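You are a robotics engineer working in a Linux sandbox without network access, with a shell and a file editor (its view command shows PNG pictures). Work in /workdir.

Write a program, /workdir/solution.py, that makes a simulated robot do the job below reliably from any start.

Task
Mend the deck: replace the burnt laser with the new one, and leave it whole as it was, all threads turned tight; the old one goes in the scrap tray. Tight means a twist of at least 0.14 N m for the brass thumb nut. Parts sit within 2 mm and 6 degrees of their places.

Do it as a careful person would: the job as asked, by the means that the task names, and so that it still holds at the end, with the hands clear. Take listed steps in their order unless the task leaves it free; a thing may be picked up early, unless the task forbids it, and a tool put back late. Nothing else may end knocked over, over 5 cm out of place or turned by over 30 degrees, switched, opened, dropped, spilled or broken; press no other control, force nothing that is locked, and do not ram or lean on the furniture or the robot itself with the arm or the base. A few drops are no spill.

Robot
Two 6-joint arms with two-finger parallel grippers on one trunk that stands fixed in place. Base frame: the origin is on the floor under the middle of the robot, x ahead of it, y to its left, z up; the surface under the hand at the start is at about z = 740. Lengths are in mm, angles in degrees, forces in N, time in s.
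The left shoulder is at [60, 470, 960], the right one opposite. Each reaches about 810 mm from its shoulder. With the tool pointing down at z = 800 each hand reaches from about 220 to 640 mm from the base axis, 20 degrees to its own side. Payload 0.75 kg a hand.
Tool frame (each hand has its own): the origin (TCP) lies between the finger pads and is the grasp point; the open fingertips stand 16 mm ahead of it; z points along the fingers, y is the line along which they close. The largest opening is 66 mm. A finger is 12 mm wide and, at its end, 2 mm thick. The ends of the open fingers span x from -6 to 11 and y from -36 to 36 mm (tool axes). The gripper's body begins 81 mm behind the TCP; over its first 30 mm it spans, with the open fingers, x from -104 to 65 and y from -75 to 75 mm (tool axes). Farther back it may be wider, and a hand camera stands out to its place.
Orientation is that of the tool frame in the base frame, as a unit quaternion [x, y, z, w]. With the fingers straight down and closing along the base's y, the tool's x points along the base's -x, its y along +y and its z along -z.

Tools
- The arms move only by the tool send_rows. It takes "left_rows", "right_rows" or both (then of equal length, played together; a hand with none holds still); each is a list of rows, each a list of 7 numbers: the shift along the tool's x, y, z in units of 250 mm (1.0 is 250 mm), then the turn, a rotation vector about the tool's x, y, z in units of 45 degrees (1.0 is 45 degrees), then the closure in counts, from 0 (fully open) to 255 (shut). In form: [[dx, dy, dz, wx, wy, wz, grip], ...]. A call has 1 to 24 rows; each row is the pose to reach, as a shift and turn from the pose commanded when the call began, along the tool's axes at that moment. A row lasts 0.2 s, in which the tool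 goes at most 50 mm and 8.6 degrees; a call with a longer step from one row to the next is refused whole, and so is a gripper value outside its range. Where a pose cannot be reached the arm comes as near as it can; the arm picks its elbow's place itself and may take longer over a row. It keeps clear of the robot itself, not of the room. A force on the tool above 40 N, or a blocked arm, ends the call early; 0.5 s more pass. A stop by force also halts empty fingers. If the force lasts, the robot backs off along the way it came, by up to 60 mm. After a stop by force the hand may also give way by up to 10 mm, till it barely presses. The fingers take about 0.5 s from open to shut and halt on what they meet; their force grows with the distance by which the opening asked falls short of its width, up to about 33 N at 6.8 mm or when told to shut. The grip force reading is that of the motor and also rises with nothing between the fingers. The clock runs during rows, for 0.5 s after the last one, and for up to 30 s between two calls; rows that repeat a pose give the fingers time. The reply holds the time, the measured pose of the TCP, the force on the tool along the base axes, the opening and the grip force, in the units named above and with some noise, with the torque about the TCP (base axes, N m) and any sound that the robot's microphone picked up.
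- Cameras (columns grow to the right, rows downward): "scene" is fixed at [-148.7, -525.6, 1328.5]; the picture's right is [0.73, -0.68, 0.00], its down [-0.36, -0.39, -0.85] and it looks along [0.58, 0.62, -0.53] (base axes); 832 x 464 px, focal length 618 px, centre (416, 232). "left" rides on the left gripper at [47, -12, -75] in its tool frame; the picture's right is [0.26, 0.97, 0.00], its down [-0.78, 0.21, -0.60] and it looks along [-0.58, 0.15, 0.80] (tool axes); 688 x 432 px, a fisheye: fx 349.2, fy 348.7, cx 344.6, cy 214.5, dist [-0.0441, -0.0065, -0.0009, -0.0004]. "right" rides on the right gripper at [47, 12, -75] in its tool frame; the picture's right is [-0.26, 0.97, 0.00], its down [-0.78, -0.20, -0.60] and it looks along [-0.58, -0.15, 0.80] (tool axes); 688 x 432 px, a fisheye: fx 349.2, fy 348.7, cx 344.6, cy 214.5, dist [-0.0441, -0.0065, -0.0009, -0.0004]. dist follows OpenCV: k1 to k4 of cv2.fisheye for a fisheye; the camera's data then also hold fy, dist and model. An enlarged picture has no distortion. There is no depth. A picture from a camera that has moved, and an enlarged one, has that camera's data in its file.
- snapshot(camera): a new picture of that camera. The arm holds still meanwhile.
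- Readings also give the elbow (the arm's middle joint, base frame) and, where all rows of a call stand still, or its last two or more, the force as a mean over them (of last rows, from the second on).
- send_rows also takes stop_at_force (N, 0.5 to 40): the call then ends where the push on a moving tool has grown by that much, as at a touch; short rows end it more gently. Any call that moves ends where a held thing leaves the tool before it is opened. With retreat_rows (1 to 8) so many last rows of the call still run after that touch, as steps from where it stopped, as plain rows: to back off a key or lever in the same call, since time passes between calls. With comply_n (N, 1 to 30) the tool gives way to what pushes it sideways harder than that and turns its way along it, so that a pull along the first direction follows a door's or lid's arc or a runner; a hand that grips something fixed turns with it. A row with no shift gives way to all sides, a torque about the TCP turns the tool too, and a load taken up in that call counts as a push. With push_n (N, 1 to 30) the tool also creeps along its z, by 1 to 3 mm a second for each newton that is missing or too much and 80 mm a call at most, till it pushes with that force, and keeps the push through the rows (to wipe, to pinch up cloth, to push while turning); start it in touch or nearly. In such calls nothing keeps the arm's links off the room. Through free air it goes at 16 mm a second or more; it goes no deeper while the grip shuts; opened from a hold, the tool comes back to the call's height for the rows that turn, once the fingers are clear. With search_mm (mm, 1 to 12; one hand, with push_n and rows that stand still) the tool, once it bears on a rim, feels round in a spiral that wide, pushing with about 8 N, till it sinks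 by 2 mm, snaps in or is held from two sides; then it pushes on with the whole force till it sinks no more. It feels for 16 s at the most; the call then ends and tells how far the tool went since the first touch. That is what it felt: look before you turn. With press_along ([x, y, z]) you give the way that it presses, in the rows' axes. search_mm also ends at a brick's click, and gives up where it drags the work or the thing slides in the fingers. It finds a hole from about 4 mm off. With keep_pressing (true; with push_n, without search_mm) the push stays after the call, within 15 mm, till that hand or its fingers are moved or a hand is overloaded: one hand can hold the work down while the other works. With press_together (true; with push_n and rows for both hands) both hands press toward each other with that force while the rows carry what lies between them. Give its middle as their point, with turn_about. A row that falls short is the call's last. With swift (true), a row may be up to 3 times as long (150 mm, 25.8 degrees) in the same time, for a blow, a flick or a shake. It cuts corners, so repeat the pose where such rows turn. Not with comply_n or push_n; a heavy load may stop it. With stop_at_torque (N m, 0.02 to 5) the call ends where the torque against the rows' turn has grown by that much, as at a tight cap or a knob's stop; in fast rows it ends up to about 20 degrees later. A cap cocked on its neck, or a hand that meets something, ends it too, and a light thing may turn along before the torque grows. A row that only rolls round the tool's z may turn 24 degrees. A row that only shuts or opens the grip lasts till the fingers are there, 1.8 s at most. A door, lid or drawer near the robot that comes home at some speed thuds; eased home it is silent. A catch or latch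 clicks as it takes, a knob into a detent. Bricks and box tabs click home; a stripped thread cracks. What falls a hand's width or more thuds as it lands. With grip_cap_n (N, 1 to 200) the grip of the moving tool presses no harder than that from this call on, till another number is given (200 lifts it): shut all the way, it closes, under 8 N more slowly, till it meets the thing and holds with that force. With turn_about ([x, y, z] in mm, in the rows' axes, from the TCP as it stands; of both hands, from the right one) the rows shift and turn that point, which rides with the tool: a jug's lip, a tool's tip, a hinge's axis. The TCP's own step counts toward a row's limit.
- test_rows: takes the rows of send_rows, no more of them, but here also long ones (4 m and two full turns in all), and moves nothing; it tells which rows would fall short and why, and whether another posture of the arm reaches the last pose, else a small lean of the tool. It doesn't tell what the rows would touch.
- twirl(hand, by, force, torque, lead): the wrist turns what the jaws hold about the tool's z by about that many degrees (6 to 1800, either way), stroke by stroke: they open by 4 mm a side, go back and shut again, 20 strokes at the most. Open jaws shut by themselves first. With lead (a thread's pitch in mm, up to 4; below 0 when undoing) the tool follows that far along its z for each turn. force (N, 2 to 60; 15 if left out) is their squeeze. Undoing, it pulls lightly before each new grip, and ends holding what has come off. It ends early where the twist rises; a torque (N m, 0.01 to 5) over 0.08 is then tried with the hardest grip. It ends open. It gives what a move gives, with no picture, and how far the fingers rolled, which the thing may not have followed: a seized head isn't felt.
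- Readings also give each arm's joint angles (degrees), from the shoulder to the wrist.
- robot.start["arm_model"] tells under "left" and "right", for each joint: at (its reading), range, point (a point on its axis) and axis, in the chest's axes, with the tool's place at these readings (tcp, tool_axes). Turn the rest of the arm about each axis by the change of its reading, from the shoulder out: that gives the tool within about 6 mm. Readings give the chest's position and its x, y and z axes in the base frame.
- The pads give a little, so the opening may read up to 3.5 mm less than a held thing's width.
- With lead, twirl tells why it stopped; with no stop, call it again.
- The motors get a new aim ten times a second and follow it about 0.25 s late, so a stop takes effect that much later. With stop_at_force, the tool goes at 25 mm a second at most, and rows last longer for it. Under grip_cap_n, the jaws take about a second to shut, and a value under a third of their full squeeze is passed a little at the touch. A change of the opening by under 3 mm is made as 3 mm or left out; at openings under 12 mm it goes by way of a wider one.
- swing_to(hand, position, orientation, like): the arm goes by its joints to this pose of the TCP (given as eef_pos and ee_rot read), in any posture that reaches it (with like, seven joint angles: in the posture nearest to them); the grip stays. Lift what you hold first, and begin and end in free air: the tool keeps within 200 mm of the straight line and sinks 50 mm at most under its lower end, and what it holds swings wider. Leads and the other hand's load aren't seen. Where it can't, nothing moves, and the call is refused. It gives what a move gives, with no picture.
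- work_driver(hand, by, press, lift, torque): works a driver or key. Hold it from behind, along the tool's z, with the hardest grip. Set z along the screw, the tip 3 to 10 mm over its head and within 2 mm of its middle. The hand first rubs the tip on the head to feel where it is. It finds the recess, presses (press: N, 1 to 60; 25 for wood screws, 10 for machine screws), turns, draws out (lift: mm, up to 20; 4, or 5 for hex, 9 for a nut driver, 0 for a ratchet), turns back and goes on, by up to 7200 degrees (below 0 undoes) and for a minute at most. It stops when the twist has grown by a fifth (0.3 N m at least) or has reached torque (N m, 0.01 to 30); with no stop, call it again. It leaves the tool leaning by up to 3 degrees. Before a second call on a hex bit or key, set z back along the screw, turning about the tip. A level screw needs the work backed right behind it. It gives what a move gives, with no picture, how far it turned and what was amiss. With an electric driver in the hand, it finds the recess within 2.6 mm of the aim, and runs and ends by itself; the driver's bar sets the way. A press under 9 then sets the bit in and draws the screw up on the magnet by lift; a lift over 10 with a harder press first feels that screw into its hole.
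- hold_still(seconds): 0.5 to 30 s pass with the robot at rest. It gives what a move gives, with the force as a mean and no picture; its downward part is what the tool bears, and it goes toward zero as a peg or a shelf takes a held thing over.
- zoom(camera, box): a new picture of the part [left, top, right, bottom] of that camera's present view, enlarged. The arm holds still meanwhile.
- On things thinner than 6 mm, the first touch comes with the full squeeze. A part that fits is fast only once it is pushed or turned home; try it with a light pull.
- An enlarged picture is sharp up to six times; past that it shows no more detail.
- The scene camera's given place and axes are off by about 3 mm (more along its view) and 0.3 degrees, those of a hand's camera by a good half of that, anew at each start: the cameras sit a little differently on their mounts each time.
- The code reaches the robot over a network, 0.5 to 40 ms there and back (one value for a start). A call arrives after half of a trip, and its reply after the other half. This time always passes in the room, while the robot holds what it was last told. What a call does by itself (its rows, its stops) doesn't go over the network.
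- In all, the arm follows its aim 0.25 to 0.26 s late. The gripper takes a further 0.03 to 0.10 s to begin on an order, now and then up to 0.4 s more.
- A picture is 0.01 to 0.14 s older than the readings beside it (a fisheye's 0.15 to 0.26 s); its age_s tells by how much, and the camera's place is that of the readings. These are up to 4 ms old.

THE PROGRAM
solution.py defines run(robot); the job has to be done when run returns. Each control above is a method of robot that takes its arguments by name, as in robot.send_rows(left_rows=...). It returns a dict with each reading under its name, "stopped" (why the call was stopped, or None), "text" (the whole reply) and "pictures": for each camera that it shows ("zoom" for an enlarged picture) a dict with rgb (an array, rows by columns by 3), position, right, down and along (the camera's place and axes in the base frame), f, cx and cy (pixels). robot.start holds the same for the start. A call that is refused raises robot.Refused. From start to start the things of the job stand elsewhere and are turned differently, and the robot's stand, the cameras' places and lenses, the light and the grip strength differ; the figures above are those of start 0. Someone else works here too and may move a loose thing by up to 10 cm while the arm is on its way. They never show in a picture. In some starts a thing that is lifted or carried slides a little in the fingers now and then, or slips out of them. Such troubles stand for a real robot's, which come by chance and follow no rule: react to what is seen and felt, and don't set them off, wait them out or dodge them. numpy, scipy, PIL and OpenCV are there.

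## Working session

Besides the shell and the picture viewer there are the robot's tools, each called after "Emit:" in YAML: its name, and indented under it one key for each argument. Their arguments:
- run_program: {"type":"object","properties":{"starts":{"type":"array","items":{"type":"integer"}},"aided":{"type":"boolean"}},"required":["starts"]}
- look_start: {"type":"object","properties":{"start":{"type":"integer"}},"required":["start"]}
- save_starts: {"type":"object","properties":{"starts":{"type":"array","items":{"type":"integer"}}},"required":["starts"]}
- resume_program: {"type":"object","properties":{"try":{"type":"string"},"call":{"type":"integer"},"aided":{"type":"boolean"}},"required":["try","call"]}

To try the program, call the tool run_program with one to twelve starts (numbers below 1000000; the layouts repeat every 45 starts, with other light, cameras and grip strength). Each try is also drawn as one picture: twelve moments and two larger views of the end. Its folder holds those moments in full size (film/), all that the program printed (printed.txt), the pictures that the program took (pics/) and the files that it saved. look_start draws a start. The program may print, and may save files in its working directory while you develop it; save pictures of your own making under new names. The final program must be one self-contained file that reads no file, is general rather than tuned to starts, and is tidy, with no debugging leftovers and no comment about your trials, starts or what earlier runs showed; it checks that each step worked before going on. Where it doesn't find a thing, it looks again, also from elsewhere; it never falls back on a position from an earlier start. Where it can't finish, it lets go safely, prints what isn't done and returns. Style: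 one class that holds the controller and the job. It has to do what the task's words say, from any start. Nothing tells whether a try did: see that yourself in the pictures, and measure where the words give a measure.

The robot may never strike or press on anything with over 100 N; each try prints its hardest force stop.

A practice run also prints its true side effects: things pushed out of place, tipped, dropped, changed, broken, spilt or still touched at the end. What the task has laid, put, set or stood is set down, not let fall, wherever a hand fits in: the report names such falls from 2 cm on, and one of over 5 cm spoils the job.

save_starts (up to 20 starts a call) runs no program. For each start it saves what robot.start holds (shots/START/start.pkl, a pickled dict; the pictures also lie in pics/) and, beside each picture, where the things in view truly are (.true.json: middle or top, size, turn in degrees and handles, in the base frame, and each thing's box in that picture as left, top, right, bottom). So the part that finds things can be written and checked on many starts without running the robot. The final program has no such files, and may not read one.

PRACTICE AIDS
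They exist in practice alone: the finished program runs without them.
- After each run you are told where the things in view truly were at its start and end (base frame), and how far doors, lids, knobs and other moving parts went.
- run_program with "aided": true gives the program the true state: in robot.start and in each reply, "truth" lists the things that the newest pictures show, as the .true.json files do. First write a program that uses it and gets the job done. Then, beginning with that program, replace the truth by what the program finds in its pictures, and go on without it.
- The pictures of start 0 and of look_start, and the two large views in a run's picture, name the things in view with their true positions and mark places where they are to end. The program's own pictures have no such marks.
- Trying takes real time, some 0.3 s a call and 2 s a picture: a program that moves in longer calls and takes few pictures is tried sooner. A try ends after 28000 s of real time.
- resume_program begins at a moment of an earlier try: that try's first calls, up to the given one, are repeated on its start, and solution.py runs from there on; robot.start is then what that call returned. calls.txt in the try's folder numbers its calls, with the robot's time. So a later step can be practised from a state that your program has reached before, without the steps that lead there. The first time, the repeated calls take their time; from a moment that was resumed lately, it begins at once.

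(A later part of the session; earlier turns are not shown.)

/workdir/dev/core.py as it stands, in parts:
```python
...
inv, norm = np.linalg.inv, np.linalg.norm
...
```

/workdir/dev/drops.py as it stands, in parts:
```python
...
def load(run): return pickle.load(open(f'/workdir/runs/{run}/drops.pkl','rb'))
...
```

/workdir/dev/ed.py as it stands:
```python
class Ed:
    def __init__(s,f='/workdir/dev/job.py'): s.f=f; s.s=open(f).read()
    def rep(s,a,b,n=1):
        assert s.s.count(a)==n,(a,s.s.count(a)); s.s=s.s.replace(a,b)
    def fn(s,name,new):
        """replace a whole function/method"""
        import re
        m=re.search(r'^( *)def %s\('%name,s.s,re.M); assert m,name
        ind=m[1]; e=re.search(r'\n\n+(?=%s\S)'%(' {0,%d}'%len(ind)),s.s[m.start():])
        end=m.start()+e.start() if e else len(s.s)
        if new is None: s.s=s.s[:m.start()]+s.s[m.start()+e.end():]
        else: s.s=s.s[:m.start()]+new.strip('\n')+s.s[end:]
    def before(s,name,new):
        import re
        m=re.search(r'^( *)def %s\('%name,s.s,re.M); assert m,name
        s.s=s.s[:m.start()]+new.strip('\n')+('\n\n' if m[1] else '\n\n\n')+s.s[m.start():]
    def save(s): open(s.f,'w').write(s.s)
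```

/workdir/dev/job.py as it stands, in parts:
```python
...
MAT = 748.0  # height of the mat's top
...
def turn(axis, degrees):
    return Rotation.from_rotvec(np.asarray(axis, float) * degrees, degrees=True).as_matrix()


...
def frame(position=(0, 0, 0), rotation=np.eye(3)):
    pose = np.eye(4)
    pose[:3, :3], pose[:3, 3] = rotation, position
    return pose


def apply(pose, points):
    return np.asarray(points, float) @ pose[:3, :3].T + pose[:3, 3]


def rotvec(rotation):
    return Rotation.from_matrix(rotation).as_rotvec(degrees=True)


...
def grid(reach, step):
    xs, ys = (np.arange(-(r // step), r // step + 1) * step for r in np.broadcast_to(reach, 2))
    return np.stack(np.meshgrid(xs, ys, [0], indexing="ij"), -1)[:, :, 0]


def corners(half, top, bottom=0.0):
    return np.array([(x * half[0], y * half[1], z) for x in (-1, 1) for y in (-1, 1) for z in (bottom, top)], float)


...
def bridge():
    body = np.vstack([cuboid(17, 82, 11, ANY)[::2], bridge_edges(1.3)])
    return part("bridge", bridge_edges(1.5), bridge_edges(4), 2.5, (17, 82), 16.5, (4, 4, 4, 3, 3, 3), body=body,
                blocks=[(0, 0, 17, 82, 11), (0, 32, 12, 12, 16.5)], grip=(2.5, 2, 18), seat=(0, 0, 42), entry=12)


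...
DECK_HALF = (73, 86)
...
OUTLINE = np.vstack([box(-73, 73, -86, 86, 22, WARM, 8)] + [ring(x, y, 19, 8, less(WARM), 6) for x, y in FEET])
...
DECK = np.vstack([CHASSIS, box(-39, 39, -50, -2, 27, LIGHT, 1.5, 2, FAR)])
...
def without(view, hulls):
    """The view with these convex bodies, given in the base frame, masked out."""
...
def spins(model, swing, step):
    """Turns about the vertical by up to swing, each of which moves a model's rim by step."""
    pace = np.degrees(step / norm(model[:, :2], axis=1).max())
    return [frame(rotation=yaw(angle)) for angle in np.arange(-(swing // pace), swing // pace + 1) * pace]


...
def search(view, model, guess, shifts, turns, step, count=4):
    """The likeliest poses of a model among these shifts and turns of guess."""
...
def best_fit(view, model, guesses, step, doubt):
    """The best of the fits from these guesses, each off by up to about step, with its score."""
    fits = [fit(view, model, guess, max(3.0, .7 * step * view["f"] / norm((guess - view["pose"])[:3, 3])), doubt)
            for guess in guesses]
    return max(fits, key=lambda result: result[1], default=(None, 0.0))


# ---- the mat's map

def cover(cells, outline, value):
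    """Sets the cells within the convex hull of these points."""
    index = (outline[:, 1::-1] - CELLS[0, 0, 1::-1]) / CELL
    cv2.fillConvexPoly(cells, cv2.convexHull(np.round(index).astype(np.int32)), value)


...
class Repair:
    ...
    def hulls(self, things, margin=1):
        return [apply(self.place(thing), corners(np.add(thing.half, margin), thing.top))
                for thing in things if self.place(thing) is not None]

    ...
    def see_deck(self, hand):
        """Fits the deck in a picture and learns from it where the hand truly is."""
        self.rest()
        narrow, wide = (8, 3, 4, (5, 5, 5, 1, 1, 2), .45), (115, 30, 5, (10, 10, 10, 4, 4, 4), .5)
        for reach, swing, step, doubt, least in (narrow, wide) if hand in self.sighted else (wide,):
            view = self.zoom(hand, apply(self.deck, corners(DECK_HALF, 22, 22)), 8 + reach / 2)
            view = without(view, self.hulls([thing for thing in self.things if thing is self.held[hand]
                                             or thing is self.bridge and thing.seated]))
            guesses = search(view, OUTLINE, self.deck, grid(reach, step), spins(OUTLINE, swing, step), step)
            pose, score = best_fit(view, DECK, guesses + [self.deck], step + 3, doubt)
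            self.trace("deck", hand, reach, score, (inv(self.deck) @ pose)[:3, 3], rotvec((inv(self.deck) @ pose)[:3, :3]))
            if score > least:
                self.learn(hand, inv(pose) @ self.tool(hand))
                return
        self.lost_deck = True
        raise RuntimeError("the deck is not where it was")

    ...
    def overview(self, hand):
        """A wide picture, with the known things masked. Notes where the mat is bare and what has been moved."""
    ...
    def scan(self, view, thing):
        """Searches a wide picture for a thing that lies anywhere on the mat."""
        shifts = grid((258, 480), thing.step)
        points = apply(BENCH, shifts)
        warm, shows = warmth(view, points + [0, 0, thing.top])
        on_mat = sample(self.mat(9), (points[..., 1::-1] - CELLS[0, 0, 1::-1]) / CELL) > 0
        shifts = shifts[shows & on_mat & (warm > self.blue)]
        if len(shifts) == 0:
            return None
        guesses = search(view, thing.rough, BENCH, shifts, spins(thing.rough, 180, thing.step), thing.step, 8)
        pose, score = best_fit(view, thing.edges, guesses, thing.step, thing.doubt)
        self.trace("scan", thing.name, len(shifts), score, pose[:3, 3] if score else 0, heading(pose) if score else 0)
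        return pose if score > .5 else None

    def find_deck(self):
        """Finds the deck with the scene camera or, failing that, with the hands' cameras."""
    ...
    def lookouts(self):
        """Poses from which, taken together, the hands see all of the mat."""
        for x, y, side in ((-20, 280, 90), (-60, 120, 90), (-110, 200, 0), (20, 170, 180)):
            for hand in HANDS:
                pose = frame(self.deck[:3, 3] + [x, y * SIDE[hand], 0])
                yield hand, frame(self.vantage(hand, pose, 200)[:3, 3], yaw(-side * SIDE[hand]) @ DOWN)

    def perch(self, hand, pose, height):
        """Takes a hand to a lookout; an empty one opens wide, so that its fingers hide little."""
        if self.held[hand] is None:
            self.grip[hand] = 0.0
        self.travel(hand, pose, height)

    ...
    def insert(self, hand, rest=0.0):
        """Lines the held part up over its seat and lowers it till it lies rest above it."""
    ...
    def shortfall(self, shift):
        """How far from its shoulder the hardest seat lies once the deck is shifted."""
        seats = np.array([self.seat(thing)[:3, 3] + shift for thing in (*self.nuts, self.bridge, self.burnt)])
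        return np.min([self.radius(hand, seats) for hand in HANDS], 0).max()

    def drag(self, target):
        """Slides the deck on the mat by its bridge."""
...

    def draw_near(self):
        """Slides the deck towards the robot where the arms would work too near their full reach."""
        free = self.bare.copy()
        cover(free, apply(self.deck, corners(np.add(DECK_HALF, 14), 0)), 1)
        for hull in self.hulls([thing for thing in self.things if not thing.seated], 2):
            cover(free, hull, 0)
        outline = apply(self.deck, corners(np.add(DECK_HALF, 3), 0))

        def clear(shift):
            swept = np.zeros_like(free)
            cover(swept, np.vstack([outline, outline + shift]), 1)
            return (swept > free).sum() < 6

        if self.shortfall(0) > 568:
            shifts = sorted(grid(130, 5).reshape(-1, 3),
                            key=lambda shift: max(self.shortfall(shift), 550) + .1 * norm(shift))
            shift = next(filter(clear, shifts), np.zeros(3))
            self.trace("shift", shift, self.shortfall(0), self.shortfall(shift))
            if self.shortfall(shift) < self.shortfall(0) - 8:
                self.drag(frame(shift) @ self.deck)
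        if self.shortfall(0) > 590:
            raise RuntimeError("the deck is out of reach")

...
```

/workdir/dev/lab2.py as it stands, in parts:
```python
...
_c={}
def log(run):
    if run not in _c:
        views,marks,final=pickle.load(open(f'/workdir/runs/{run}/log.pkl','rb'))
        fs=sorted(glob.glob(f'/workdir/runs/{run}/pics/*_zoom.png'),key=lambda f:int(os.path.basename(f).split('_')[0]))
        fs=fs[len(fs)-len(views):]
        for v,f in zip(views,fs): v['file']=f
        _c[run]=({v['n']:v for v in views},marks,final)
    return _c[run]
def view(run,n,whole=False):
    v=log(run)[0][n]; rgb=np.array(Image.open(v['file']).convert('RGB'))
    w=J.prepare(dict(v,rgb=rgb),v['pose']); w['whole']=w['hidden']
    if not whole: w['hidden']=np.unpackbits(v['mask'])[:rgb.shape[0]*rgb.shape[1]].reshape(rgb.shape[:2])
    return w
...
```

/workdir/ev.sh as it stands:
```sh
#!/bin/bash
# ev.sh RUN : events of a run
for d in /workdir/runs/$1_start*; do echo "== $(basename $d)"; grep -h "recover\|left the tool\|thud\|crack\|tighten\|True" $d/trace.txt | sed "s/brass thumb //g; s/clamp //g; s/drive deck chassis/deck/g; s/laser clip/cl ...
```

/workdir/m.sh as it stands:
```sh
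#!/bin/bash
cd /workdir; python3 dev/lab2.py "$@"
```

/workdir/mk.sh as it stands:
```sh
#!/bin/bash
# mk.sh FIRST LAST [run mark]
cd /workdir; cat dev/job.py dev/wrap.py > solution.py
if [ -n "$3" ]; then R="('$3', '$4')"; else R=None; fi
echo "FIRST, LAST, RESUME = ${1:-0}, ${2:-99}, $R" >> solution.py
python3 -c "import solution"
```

View /workdir/pics/m.png

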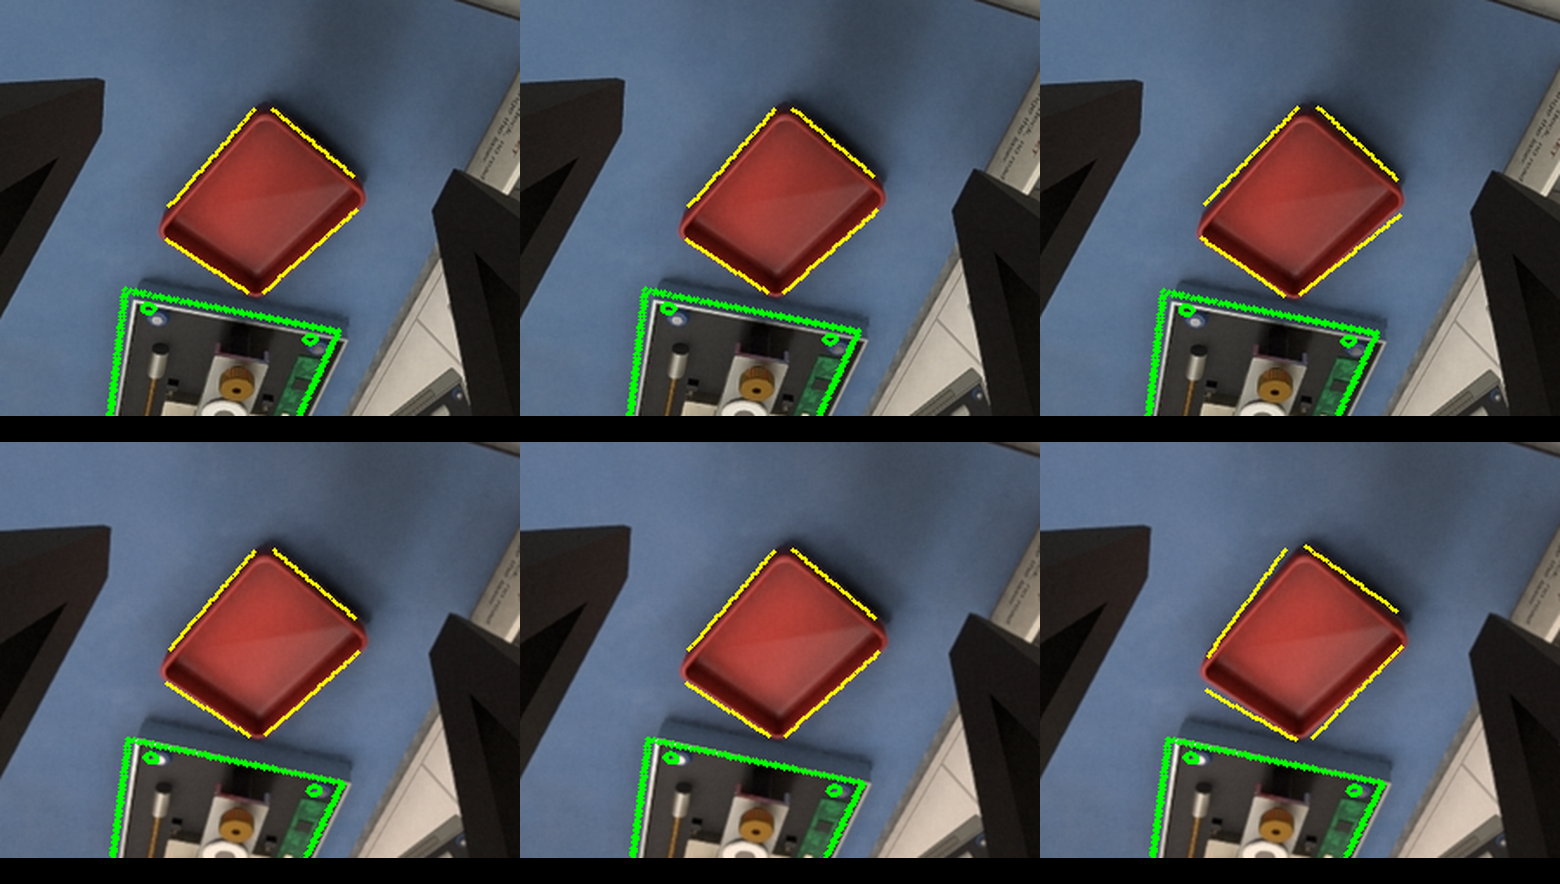

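```bash
cd /workdir; ls shots | wc -l; python3 - <<'E'
import glob,json,collections
S=collections.defaultdict(lambda: collections.defaultdict(set))
for f in glob.glob('shots/*/pics/*.true.json'):
    st=int(f.split('/')[1])
    d=json.load(open(f))
    d=d if isinstance(d,list) else d.get('things',d)
    for t in d:
        if 'size' in t: S[t['name']][tuple(t['size'])].add(st%45)
for n,v in S.items():
    print(n,{k:(sorted(x) if len(v)>1 else len(x)) for k,x in v.items()})
E
```

```text
47
new laser {(38.0, 32.0, 17.0): 45}
clamp bridge {(164.0, 34.0, 16.0): 45}
laser clip {(14.0, 58.0, 13.0): 45}
brass thumb nut {(22.0, 22.0, 14.0): 45}
burnt laser {(38.0, 32.0, 17.0): 45}
scrap tray {(90.0, 70.0): [0, 1, 2, 3, 4, 5, 6, 7, 8, 9, 10, 11, 12, 13, 14, 15, 16, 17, 18, 19, 20, 21, 22, 23, 24, 25, 26, 27, 28, 29, 30, 31, 32, 33, 34, 35, 36, 37, 38, 39, 40, 41, 42, 43, 44], (100.0, 80.0, 22.0): [0, 1, 2, 3, 4, 5, 6, 7, 8, 9, 10, 11, 12, 13, 14, 15, 16, 17, 18, 19, 20, 21, 22, 23, 24, 25, 26, 27, 28, 29, 30, 31, 32, 33, 34, 35, 36, 37, 38, 39, 40, 41, 42, 43, 44]}
drive deck chassis {(172.0, 146.0, 62.0): 45}
blue job tray {(600.0, 300.0, 54.0): 45}
leaflet {(420.0, 193.0, 265.0): 44}
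```

```bash
cd /workdir; python3 - <<'E'
import sys; sys.path.insert(0,'dev')
from ed import Ed
e=Ed()
e.rep('''        return pose if score > .5 else None

    def find_deck''','''        if score < .5:
            return None
        ray = (pose - view["pose"])[:3, 3]
        return frame(ray * (MAT - pose[2, 3]) / ray[2]) @ pose

    def find_deck''')
e.fn('draw_near','''
    def clear_shift(self):
        """The shift of the deck over the bare mat that best brings it within reach."""
        def clear(shift):
            swept = np.zeros_like(free)
            cover(swept, np.vstack([outline, outline + shift]), 1)
            return (swept > free).sum() < 6 + 8 * self.setbacks

        free, outline = self.bare.copy(), apply(self.deck, corners(np.add(DECK_HALF, 3), 0))
        cover(free, apply(self.deck, corners(np.add(DECK_HALF, 14), 0)), 1)
        for hull in self.hulls([thing for thing in self.things if not thing.seated], 2):
            cover(free, hull, 0)
        cover(free, outline, 1)
        shifts = sorted(grid(130, 5).reshape(-1, 3), key=lambda s: max(self.shortfall(s), 550) + .1 * norm(s))
        return next(filter(clear, shifts))

    def draw_near(self):
        """Slides the deck towards the robot where the arms would work too near their full reach."""
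        if self.shortfall(0) > 568:
            if self.setbacks:
                hand, pose = list(self.lookouts())[self.setbacks]
                self.perch(hand, pose, 200)
                self.overview(hand)
            shift = self.clear_shift()
            self.trace("shift", shift, self.shortfall(0), self.shortfall(shift))
            if self.shortfall(shift) < self.shortfall(0) - 8:
                self.drag(frame(shift) @ self.deck)
        if self.shortfall(0) > 590:
            raise RuntimeError("the deck is out of reach")
''')
e.save()
E
cat > dev/t8.py <<'E'
import sys,glob; sys.path.insert(0,'/workdir/dev')
import lab2, job as J, numpy as np, pickle
from job import *
np.set_printoptions(precision=1,suppress=True)
class R(Repair):
    def __init__(s): pass
    def trace(s,*a): pass
for f in sorted(glob.glob('/workdir/runs/0[56]*/log.pkl')):
    try: m=pickle.load(open(f,'rb'))[1]['draw_near'][1]
    except Exception as e: continue
    r=R(); r.__dict__.update(m); r.setbacks=0
    if r.shortfall(0)>568:
        s=r.clear_shift(); print(f.split('/')[-2], int(f.split('/')[-2].split('start')[1])%45, s, r.shortfall(0).round(), r.shortfall(s).round())
E
python3 dev/t8.py; ./ev.sh 060 200 | grep -v "tighten\|stroke" | head -40; grep -n -B3 -A12 "recover" runs/060_start154/trace.txt | cut -c1-170 | head -40
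```

```text
051_start51 6 [-45  65   0] 615.0 552.0
056_start104 14 [-45 -10   0] 585.0 550.0
056_start106 16 [-40 -40   0] 606.0 549.0
056_start112 22 [-65 -60   0] 642.0 554.0
056_start96 6 [-50  60   0] 613.0 553.0
056_start97 7 [-45 -10   0] 582.0 548.0
056_start98 8 [-55 -60   0] 640.0 559.0
058_start143 8 [-60 -70   0] 641.0 549.0
058_start91 1 [-65 -75   0] 597.0 549.0
059_start104 14 [-45 -10   0] 585.0 550.0
059_start143 8 [-60 -65   0] 642.0 553.0
059_start96 6 [-50  55   0] 613.0 557.0
060_start151 16 [-35 -45   0] 607.0 550.0
060_start152 17 [-60   0   0] 600.0 561.0
060_start154 19 [-65  -5   0] 606.0 560.0
060_start157 22 [-60 -55   0] 642.0 560.0
060_start161 26 [-55   5   0] 602.0 563.0
060_start166 31 [-40 -40   0] 604.0 548.0
060_start174 39 [-60 -70   0] 641.0 549.0
060_start188 8 [-65 -65   0] 641.0 549.0
== 060_start151
== 060_start152
== 060_start154
  10.4 #9 !!!!! recover [(new laser, [421, -209, 756], 87, 0), (bridge, [465, -90, 798], -90, 0), (clip, [465, -126, 782], -90, 0), (nut, [465, -20, 808], -90, 0), (nut, [465, -160, 808], -90, 0), (bu
== 060_start157
== 060_start161
== 060_start166
== 060_start174
== 060_start188
  31.2 #22 !!!!! recover [(new laser, [488, -283, 756], -29, 0), (bridge, [515, -90, 798], -90, 0), (clip, [515, -126, 782], -90, 0), (nut, [515, -20, 808], -90, 0), (nut, [515, -160, 808], -90, 0), (
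  31.2 #23 !!!!! recover [(new laser, [488, -283, 756], -29, 0), (bridge, [515, -90, 798], -90, 0), (clip, [515, -126, 782], -90, 0), (nut, [515, -20, 808], -90, 0), (nut, [515, -160, 808], -90, 0), (
  31.2 #24 !!!!! recover [(new laser, [488, -283, 756], -29, 0), (bridge, [515, -90, 798], -90, 0), (clip, [515, -126, 782], -90, 0), (nut, [515, -20, 808], -90, 0), (nut, [515, -160, 808], -90, 0), (
  31.2 #25 !!!!! recover [(new laser, [488, -283, 756], -29, 0), (bridge, [515, -90, 798], -90, 0), (clip, [515, -126, 782], -90, 0), (nut, [515, -20, 808], -90, 0), (nut, [515, -160, 808], -90, 0), (
  31.2 #26 !!!!! recover [(new laser, [488, -283, 756], -29, 0), (bridge, [515, -90, 798], -90, 0), (clip, [515, -126, 782], -90, 0), (nut, [515, -20, 808], -90, 0), (nut, [515, -160, 808], -90, 0), (
  31.2 #27 !!!!! recover [(new laser, [488, -283, 756], -29, 0), (bridge, [515, -90, 798], -90, 0), (clip, [515, -126, 782], -90, 0), (nut, [515, -20, 808], -90, 0), (nut, [515, -160, 808], -90, 0), (
  31.2 #28 !!!!! recover [(new laser, [488, -283, 756], -29, 0), (bridge, [515, -90, 798], -90, 0), (clip, [515, -126, 782], -90, 0), (nut, [515, -20, 808], -90, 0), (nut, [515, -160, 808], -90, 0), (
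2-   0.0 #0 find deck 0.65 [460.18 -82.6  748.  ] -0.37
3-   7.1 #6 calibrate left 0.85 [-1.12 -0.31  1.57]
4-  10.4 #9 deck left 115 0.44 [17.41 12.09 -1.79] [ 1.1  -0.59 -0.25]
5:  10.4 #9 !!!!! recover [('new laser', [421.0, -209.0, 756.0], 87.0, 0), ('clamp bridge', [465.0, -90.0, 798.0], -90.0, 0), ('laser clip', [465.0, -126.0, 782.0], -90.0
6-  13.8 #12 find deck 0.46 [460.01 -82.01 748.  ] -0.32
7-  18.4 #15 find deck 0.5 [474.32 -73.79 748.61] -2.76
8-  22.0 #17 find deck 0.48 [460.68 -81.66 748.  ] -0.01
9-  28.5 #21 deck left 115 0.62 [18.9   4.09 -4.32] [ 3.49 -1.13  0.7 ]
10-  28.5 #21     est [470.35 -96.75] 0.05 true ([465.0, -90.0], 0.0) [ 0.23 -0.34  1.24 -3.01 -3.23  1.2 ]
11-  32.1 #24 scan scrap tray 1242 0.77 [481.78  61.95 738.69] -10.23
12-  32.1 #24 scan new laser 2800 0.12 [572.09 191.61 747.93] 13.56
13-  41.3 #28 calibrate right 0.8 [-2.09 -1.59  1.64]
14-  44.8 #31 deck right 115 0.73 [ 8.77  8.78 -3.99] [-1.72 -3.38  0.37]
15-  44.8 #31     est [470.98 -94.84] -0.02 true ([465.0, -90.0], 0.0) [-2.35  0.26 -0.69  3.49  1.72 -2.11]
16-  49.1 #34 scan new laser 9885 0.69 [ 421.75 -213.26  747.98] 177.01
17-  49.1 #34 leaflet 122.02
```

```bash
cd /workdir; python3 - <<'E'
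import glob,re,numpy as np
for f in sorted(glob.glob('runs/0[56]*_start*/trace.txt')):
    t=open(f).read()
    o=[]
    for h in ('left','right'):
        s=[float(x) for x in re.findall(r'deck %s \d+ (\S+)'%h,t)]
        if s: o.append('%s n%d first %.2f min %.2f med %.2f'%(h,len(s),s[0],min(s),np.median(s)))
    fd=re.findall(r'find deck (\S+)',t)
    if fd: print(f.split('/')[1],int(f.split('/')[1].split('start')[1])%45,fd,' | '.join(o))
E
./m.sh 060_start154 3 520 9 21 31
```

```text
051_start43 43 ['0.7'] left n8 first 0.78 min 0.69 med 0.74 | right n6 first 0.77 min 0.72 med 0.76
051_start44 44 ['0.65'] left n8 first 0.70 min 0.69 med 0.70 | right n8 first 0.70 min 0.67 med 0.71
051_start51 6 ['0.54'] left n12 first 0.71 min 0.67 med 0.69 | right n1 first 0.73 min 0.73 med 0.73
051_start66 21 ['0.7'] left n6 first 0.70 min 0.66 med 0.68 | right n8 first 0.75 min 0.68 med 0.74
056_start103 13 ['0.7'] left n1 first 0.63 min 0.63 med 0.63 | right n37 first 0.68 min 0.60 med 0.67
056_start104 14 ['0.73'] left n34 first 0.75 min 0.65 med 0.72 | right n8 first 0.77 min 0.75 med 0.76
056_start106 16 ['0.66'] left n1 first 0.75 min 0.75 med 0.75 | right n43 first 0.66 min 0.61 med 0.68
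056_start112 22 ['0.73'] left n1 first 0.69 min 0.69 med 0.69 | right n47 first 0.82 min 0.72 med 0.78
056_start114 24 ['0.63'] left n19 first 0.76 min 0.71 med 0.75 | right n23 first 0.76 min 0.68 med 0.73
056_start96 6 ['0.7'] left n41 first 0.78 min 0.70 med 0.77 | right n1 first 0.76 min 0.76 med 0.76
056_start97 7 ['0.56'] left n33 first 0.74 min 0.65 med 0.71 | right n8 first 0.65 min 0.63 med 0.67
056_start98 8 ['0.51'] left n1 first 0.55 min 0.55 med 0.55 | right n16 first 0.72 min 0.65 med 0.72
058_start132 42 ['0.63'] left n18 first 0.69 min 0.66 med 0.69 | right n19 first 0.79 min 0.70 med 0.74
058_start143 8 ['0.6'] left n1 first 0.54 min 0.54 med 0.54 | right n12 first 0.78 min 0.73 med 0.78
058_start91 1 ['0.61'] left n1 first 0.62 min 0.62 med 0.62 | right n44 first 0.75 min 0.66 med 0.73
059_start104 14 ['0.73'] left n36 first 0.75 min 0.65 med 0.72 | right n8 first 0.77 min 0.75 med 0.76
059_start132 42 ['0.63'] left n19 first 0.68 min 0.66 med 0.69 | right n23 first 0.79 min 0.70 med 0.75
059_start143 8 ['0.6'] left n1 first 0.71 min 0.71 med 0.71 | right n16 first 0.80 min 0.69 med 0.76
059_start96 6 ['0.7'] left n41 first 0.78 min 0.70 med 0.77 | right n1 first 0.76 min 0.76 med 0.76
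060_start151 16 ['0.47'] left n1 first 0.60 min 0.60 med 0.60 | right n41 first 0.71 min 0.69 med 0.75
060_start152 17 ['0.67'] left n10 first 0.75 min 0.71 med 0.73 | right n34 first 0.73 min 0.62 med 0.69
060_start154 19 ['0.65', '0.46', '0.5', '0.48'] left n2 first 0.44 min 0.44 med 0.53 | right n43 first 0.73 min 0.62 med 0.69
060_start157 22 ['0.64'] left n1 first 0.74 min 0.74 med 0.74 | right n41 first 0.81 min 0.72 med 0.78
060_start161 26 ['0.72'] left n9 first 0.78 min 0.71 med 0.78 | right n31 first 0.79 min 0.71 med 0.77
060_start166 31 ['0.53'] left n1 first 0.70 min 0.70 med 0.70 | right n45 first 0.78 min 0.69 med 0.76
060_start174 39 ['0.55'] left n1 first 0.69 min 0.69 med 0.69 | right n44 first 0.76 min 0.68 med 0.74
060_start188 8 ['0.64'] left n1 first 0.55 min 0.55 med 0.55 | right n1 first 0.75 min 0.75 med 0.75
```

View /workdir/pics/m.png

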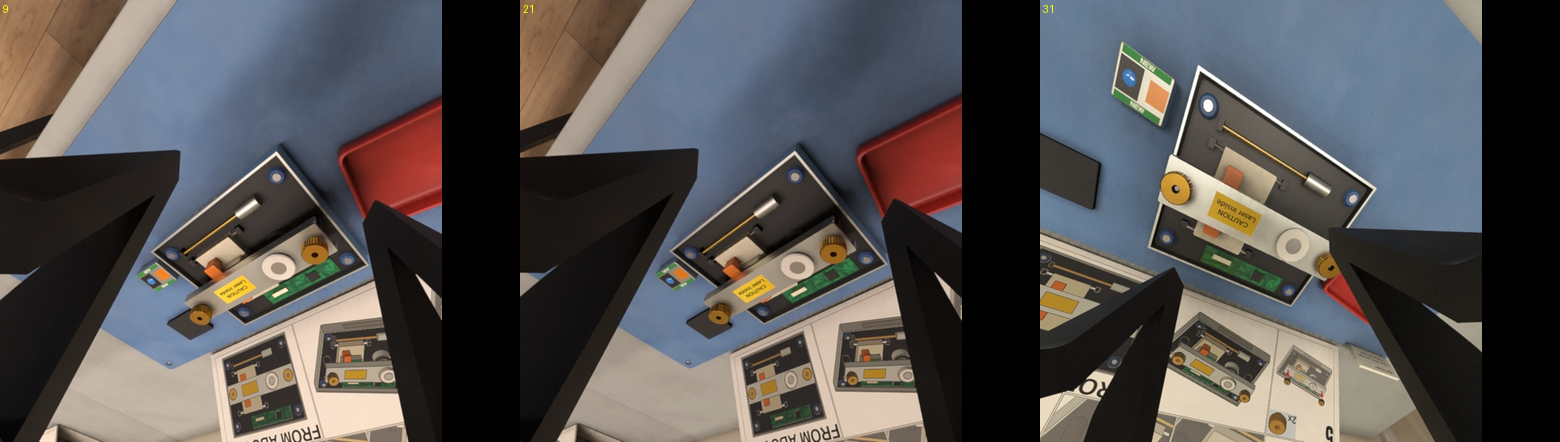

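```bash
cd /workdir; cat > dev/t9.py <<'E'
import sys,glob,re,time; sys.path.insert(0,'/workdir/dev')
import lab2, job as J, numpy as np
from job import *
np.set_printoptions(precision=1,suppress=True)
B=bridge()
for f in sorted(glob.glob('/workdir/runs/0[56]*/trace.txt')):
    r=f.split('/')[-2]
    for l in open(f):
        m=re.search(r'#(\d+) deck (\w+) 115 (\S+)',l)
        if m and int(m[1])<40:
            try: v=lab2.view(r,int(m[1]))
            except Exception as e: continue
            g=v['deck']; v=without(v,[apply(g@frame(B.seat),corners(np.add(B.half,1),B.top))])
            d=(10,10,10,4,4,4)
            t0=time.time()
            p,s=best_fit(v,DECK,search(v,OUTLINE,g,grid(115,5),spins(OUTLINE,30,5),5)+[g],8,d)
            t1=time.time()
            again=[p]+[p@frame(rotation=turn(a,k)) for a in np.eye(3)[:2] for k in (-4,4)]
            p2,s2=best_fit(v,DECK,again,4,d)
            t2=time.time()
            if s2-s>.015 or s<.62: print(r,m[2],m[3],'%.2f > %.2f'%(s,s2),(inv(p)@p2)[:3,3],rotvec((inv(p)@p2)[:3,:3]),'%.1f %.1f'%(t1-t0,t2-t1))
    lab2._c.clear()
E
python3 dev/t9.py
```

```text
051_start44 right 0.7 0.70 > 0.72 [-0.   0.1 -0.1] [-0.3  0.  -0. ] 0.4 0.0
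056_start98 left 0.55 0.55 > 0.74 [ 4.9 -1.7 -2.9] [-0.8  2.4 -0.8] 0.4 0.0
058_start143 left 0.54 0.54 > 0.71 [ 4.9 -1.9 -3.2] [-0.9  2.3 -0.6] 0.4 0.0
060_start151 left 0.6 0.60 > 0.77 [-3.5  0.6  7.2] [-1.9  2.9 -1.1] 0.4 0.0
060_start151 right 0.71 0.71 > 0.73 [-0.  0. -0.] [-0.4  0.  -0. ] 0.4 0.0
060_start154 left 0.44 0.44 > 0.52 [ 1.  -3.  -1.5] [ 1.3 -0.6  0.7] 0.4 0.0
060_start154 left 0.62 0.62 > 0.68 [ 1.7 -0.8 -2.2] [ 0.2 -1.5  0.1] 0.4 0.0
060_start188 left 0.55 0.55 > 0.75 [ 4.7 -1.6 -2.8] [-0.8  2.3 -0.7] 0.4 0.0
```

```bash
cd /workdir; python3 - <<'E'
import sys; sys.path.insert(0,'dev')
from ed import Ed
e=Ed()
e.rep('''    return max(fits, key=lambda result: result[1], default=(None, 0.0))
''','''    return max(fits, key=lambda result: result[1], default=(None, 0.0))


def refit(view, model, pose, doubt):
    """Fits anew from tilted poses, since a slanted view can leave a fit stuck short of the best one."""
    tilts = [np.eye(4)] + [frame(rotation=turn(axis, angle)) for axis in np.eye(3)[:2] for angle in (-4, 4)]
    for _ in range(3):
        pose, score = best_fit(view, model, [pose @ tilted for tilted in tilts], 4, doubt)
    return pose, score
''')
e.rep('''            pose, score = best_fit(view, DECK, guesses + [self.deck], step + 3, doubt)
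''','''            pose, score = best_fit(view, DECK, guesses + [self.deck], step + 3, doubt)
            if reach == wide[0]:
                pose, score = refit(view, DECK, pose, doubt)
''')
e.save()
s=open('dev/t9.py').read()
s=s.replace("p2,s2=best_fit(v,DECK,again,4,d)","p2,s2=refit(v,DECK,p,d)").replace("0[56]*/trace","0[456]*/trace").replace("if s2-s>.015 or s<.62","if abs(s2-s)>.015 or s<.62 or norm((p-p2)[:3,3])>1.5")
open('dev/t9.py','w').write(s)
E
python3 dev/t9.py
```

```text
043_start73 right 0.74 0.74 > 0.75 [-0.   0.1 -0. ] [-0.4 -0.1 -0.1] 0.4 0.1
047_start32 right 0.71 0.71 > 0.73 [ 0.2  0.  -0.3] [0.  0.3 0. ] 0.4 0.1
047_start35 right 0.68 0.68 > 0.71 [ 0.3 -0.  -0.4] [-0.1  0.4 -0. ] 0.4 0.1
047_start40 left 0.47 0.47 > 0.73 [-4.8 16.2  8.3] [-4.6  2.3 -3.7] 0.4 0.1
051_start44 left 0.7 0.70 > 0.71 [-0.9  0.3  2.3] [-0.1  1.8 -0. ] 0.4 0.1
051_start44 right 0.7 0.70 > 0.72 [-0.   0.1 -0.1] [-0.3  0.  -0. ] 0.4 0.1
056_start98 left 0.55 0.55 > 0.74 [ 5.4 -2.1 -3.3] [-1.   2.1 -0.8] 0.4 0.1
058_start143 left 0.54 0.54 > 0.71 [ 5.2 -2.3 -3.6] [-1.2  2.1 -0.7] 0.4 0.1
060_start151 left 0.6 0.60 > 0.77 [-3.7  0.9  7.5] [-1.8  3.1 -1.1] 0.4 0.1
060_start151 right 0.71 0.71 > 0.73 [-0.  0. -0.] [-0.4  0.1 -0. ] 0.4 0.1
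060_start154 left 0.44 0.44 > 0.68 [ 3.  -7.4 -4.1] [ 2.8 -1.8  1.5] 0.4 0.1
060_start154 left 0.62 0.62 > 0.68 [ 1.8 -0.9 -2.3] [ 0.2 -1.6  0.1] 0.4 0.1
060_start188 left 0.55 0.55 > 0.75 [ 4.9 -1.9 -3.1] [-0.9  2.1 -0.7] 0.4 0.1
```

```bash
cd /workdir; ./mk.sh 0 99
```

```text
(no output)
```

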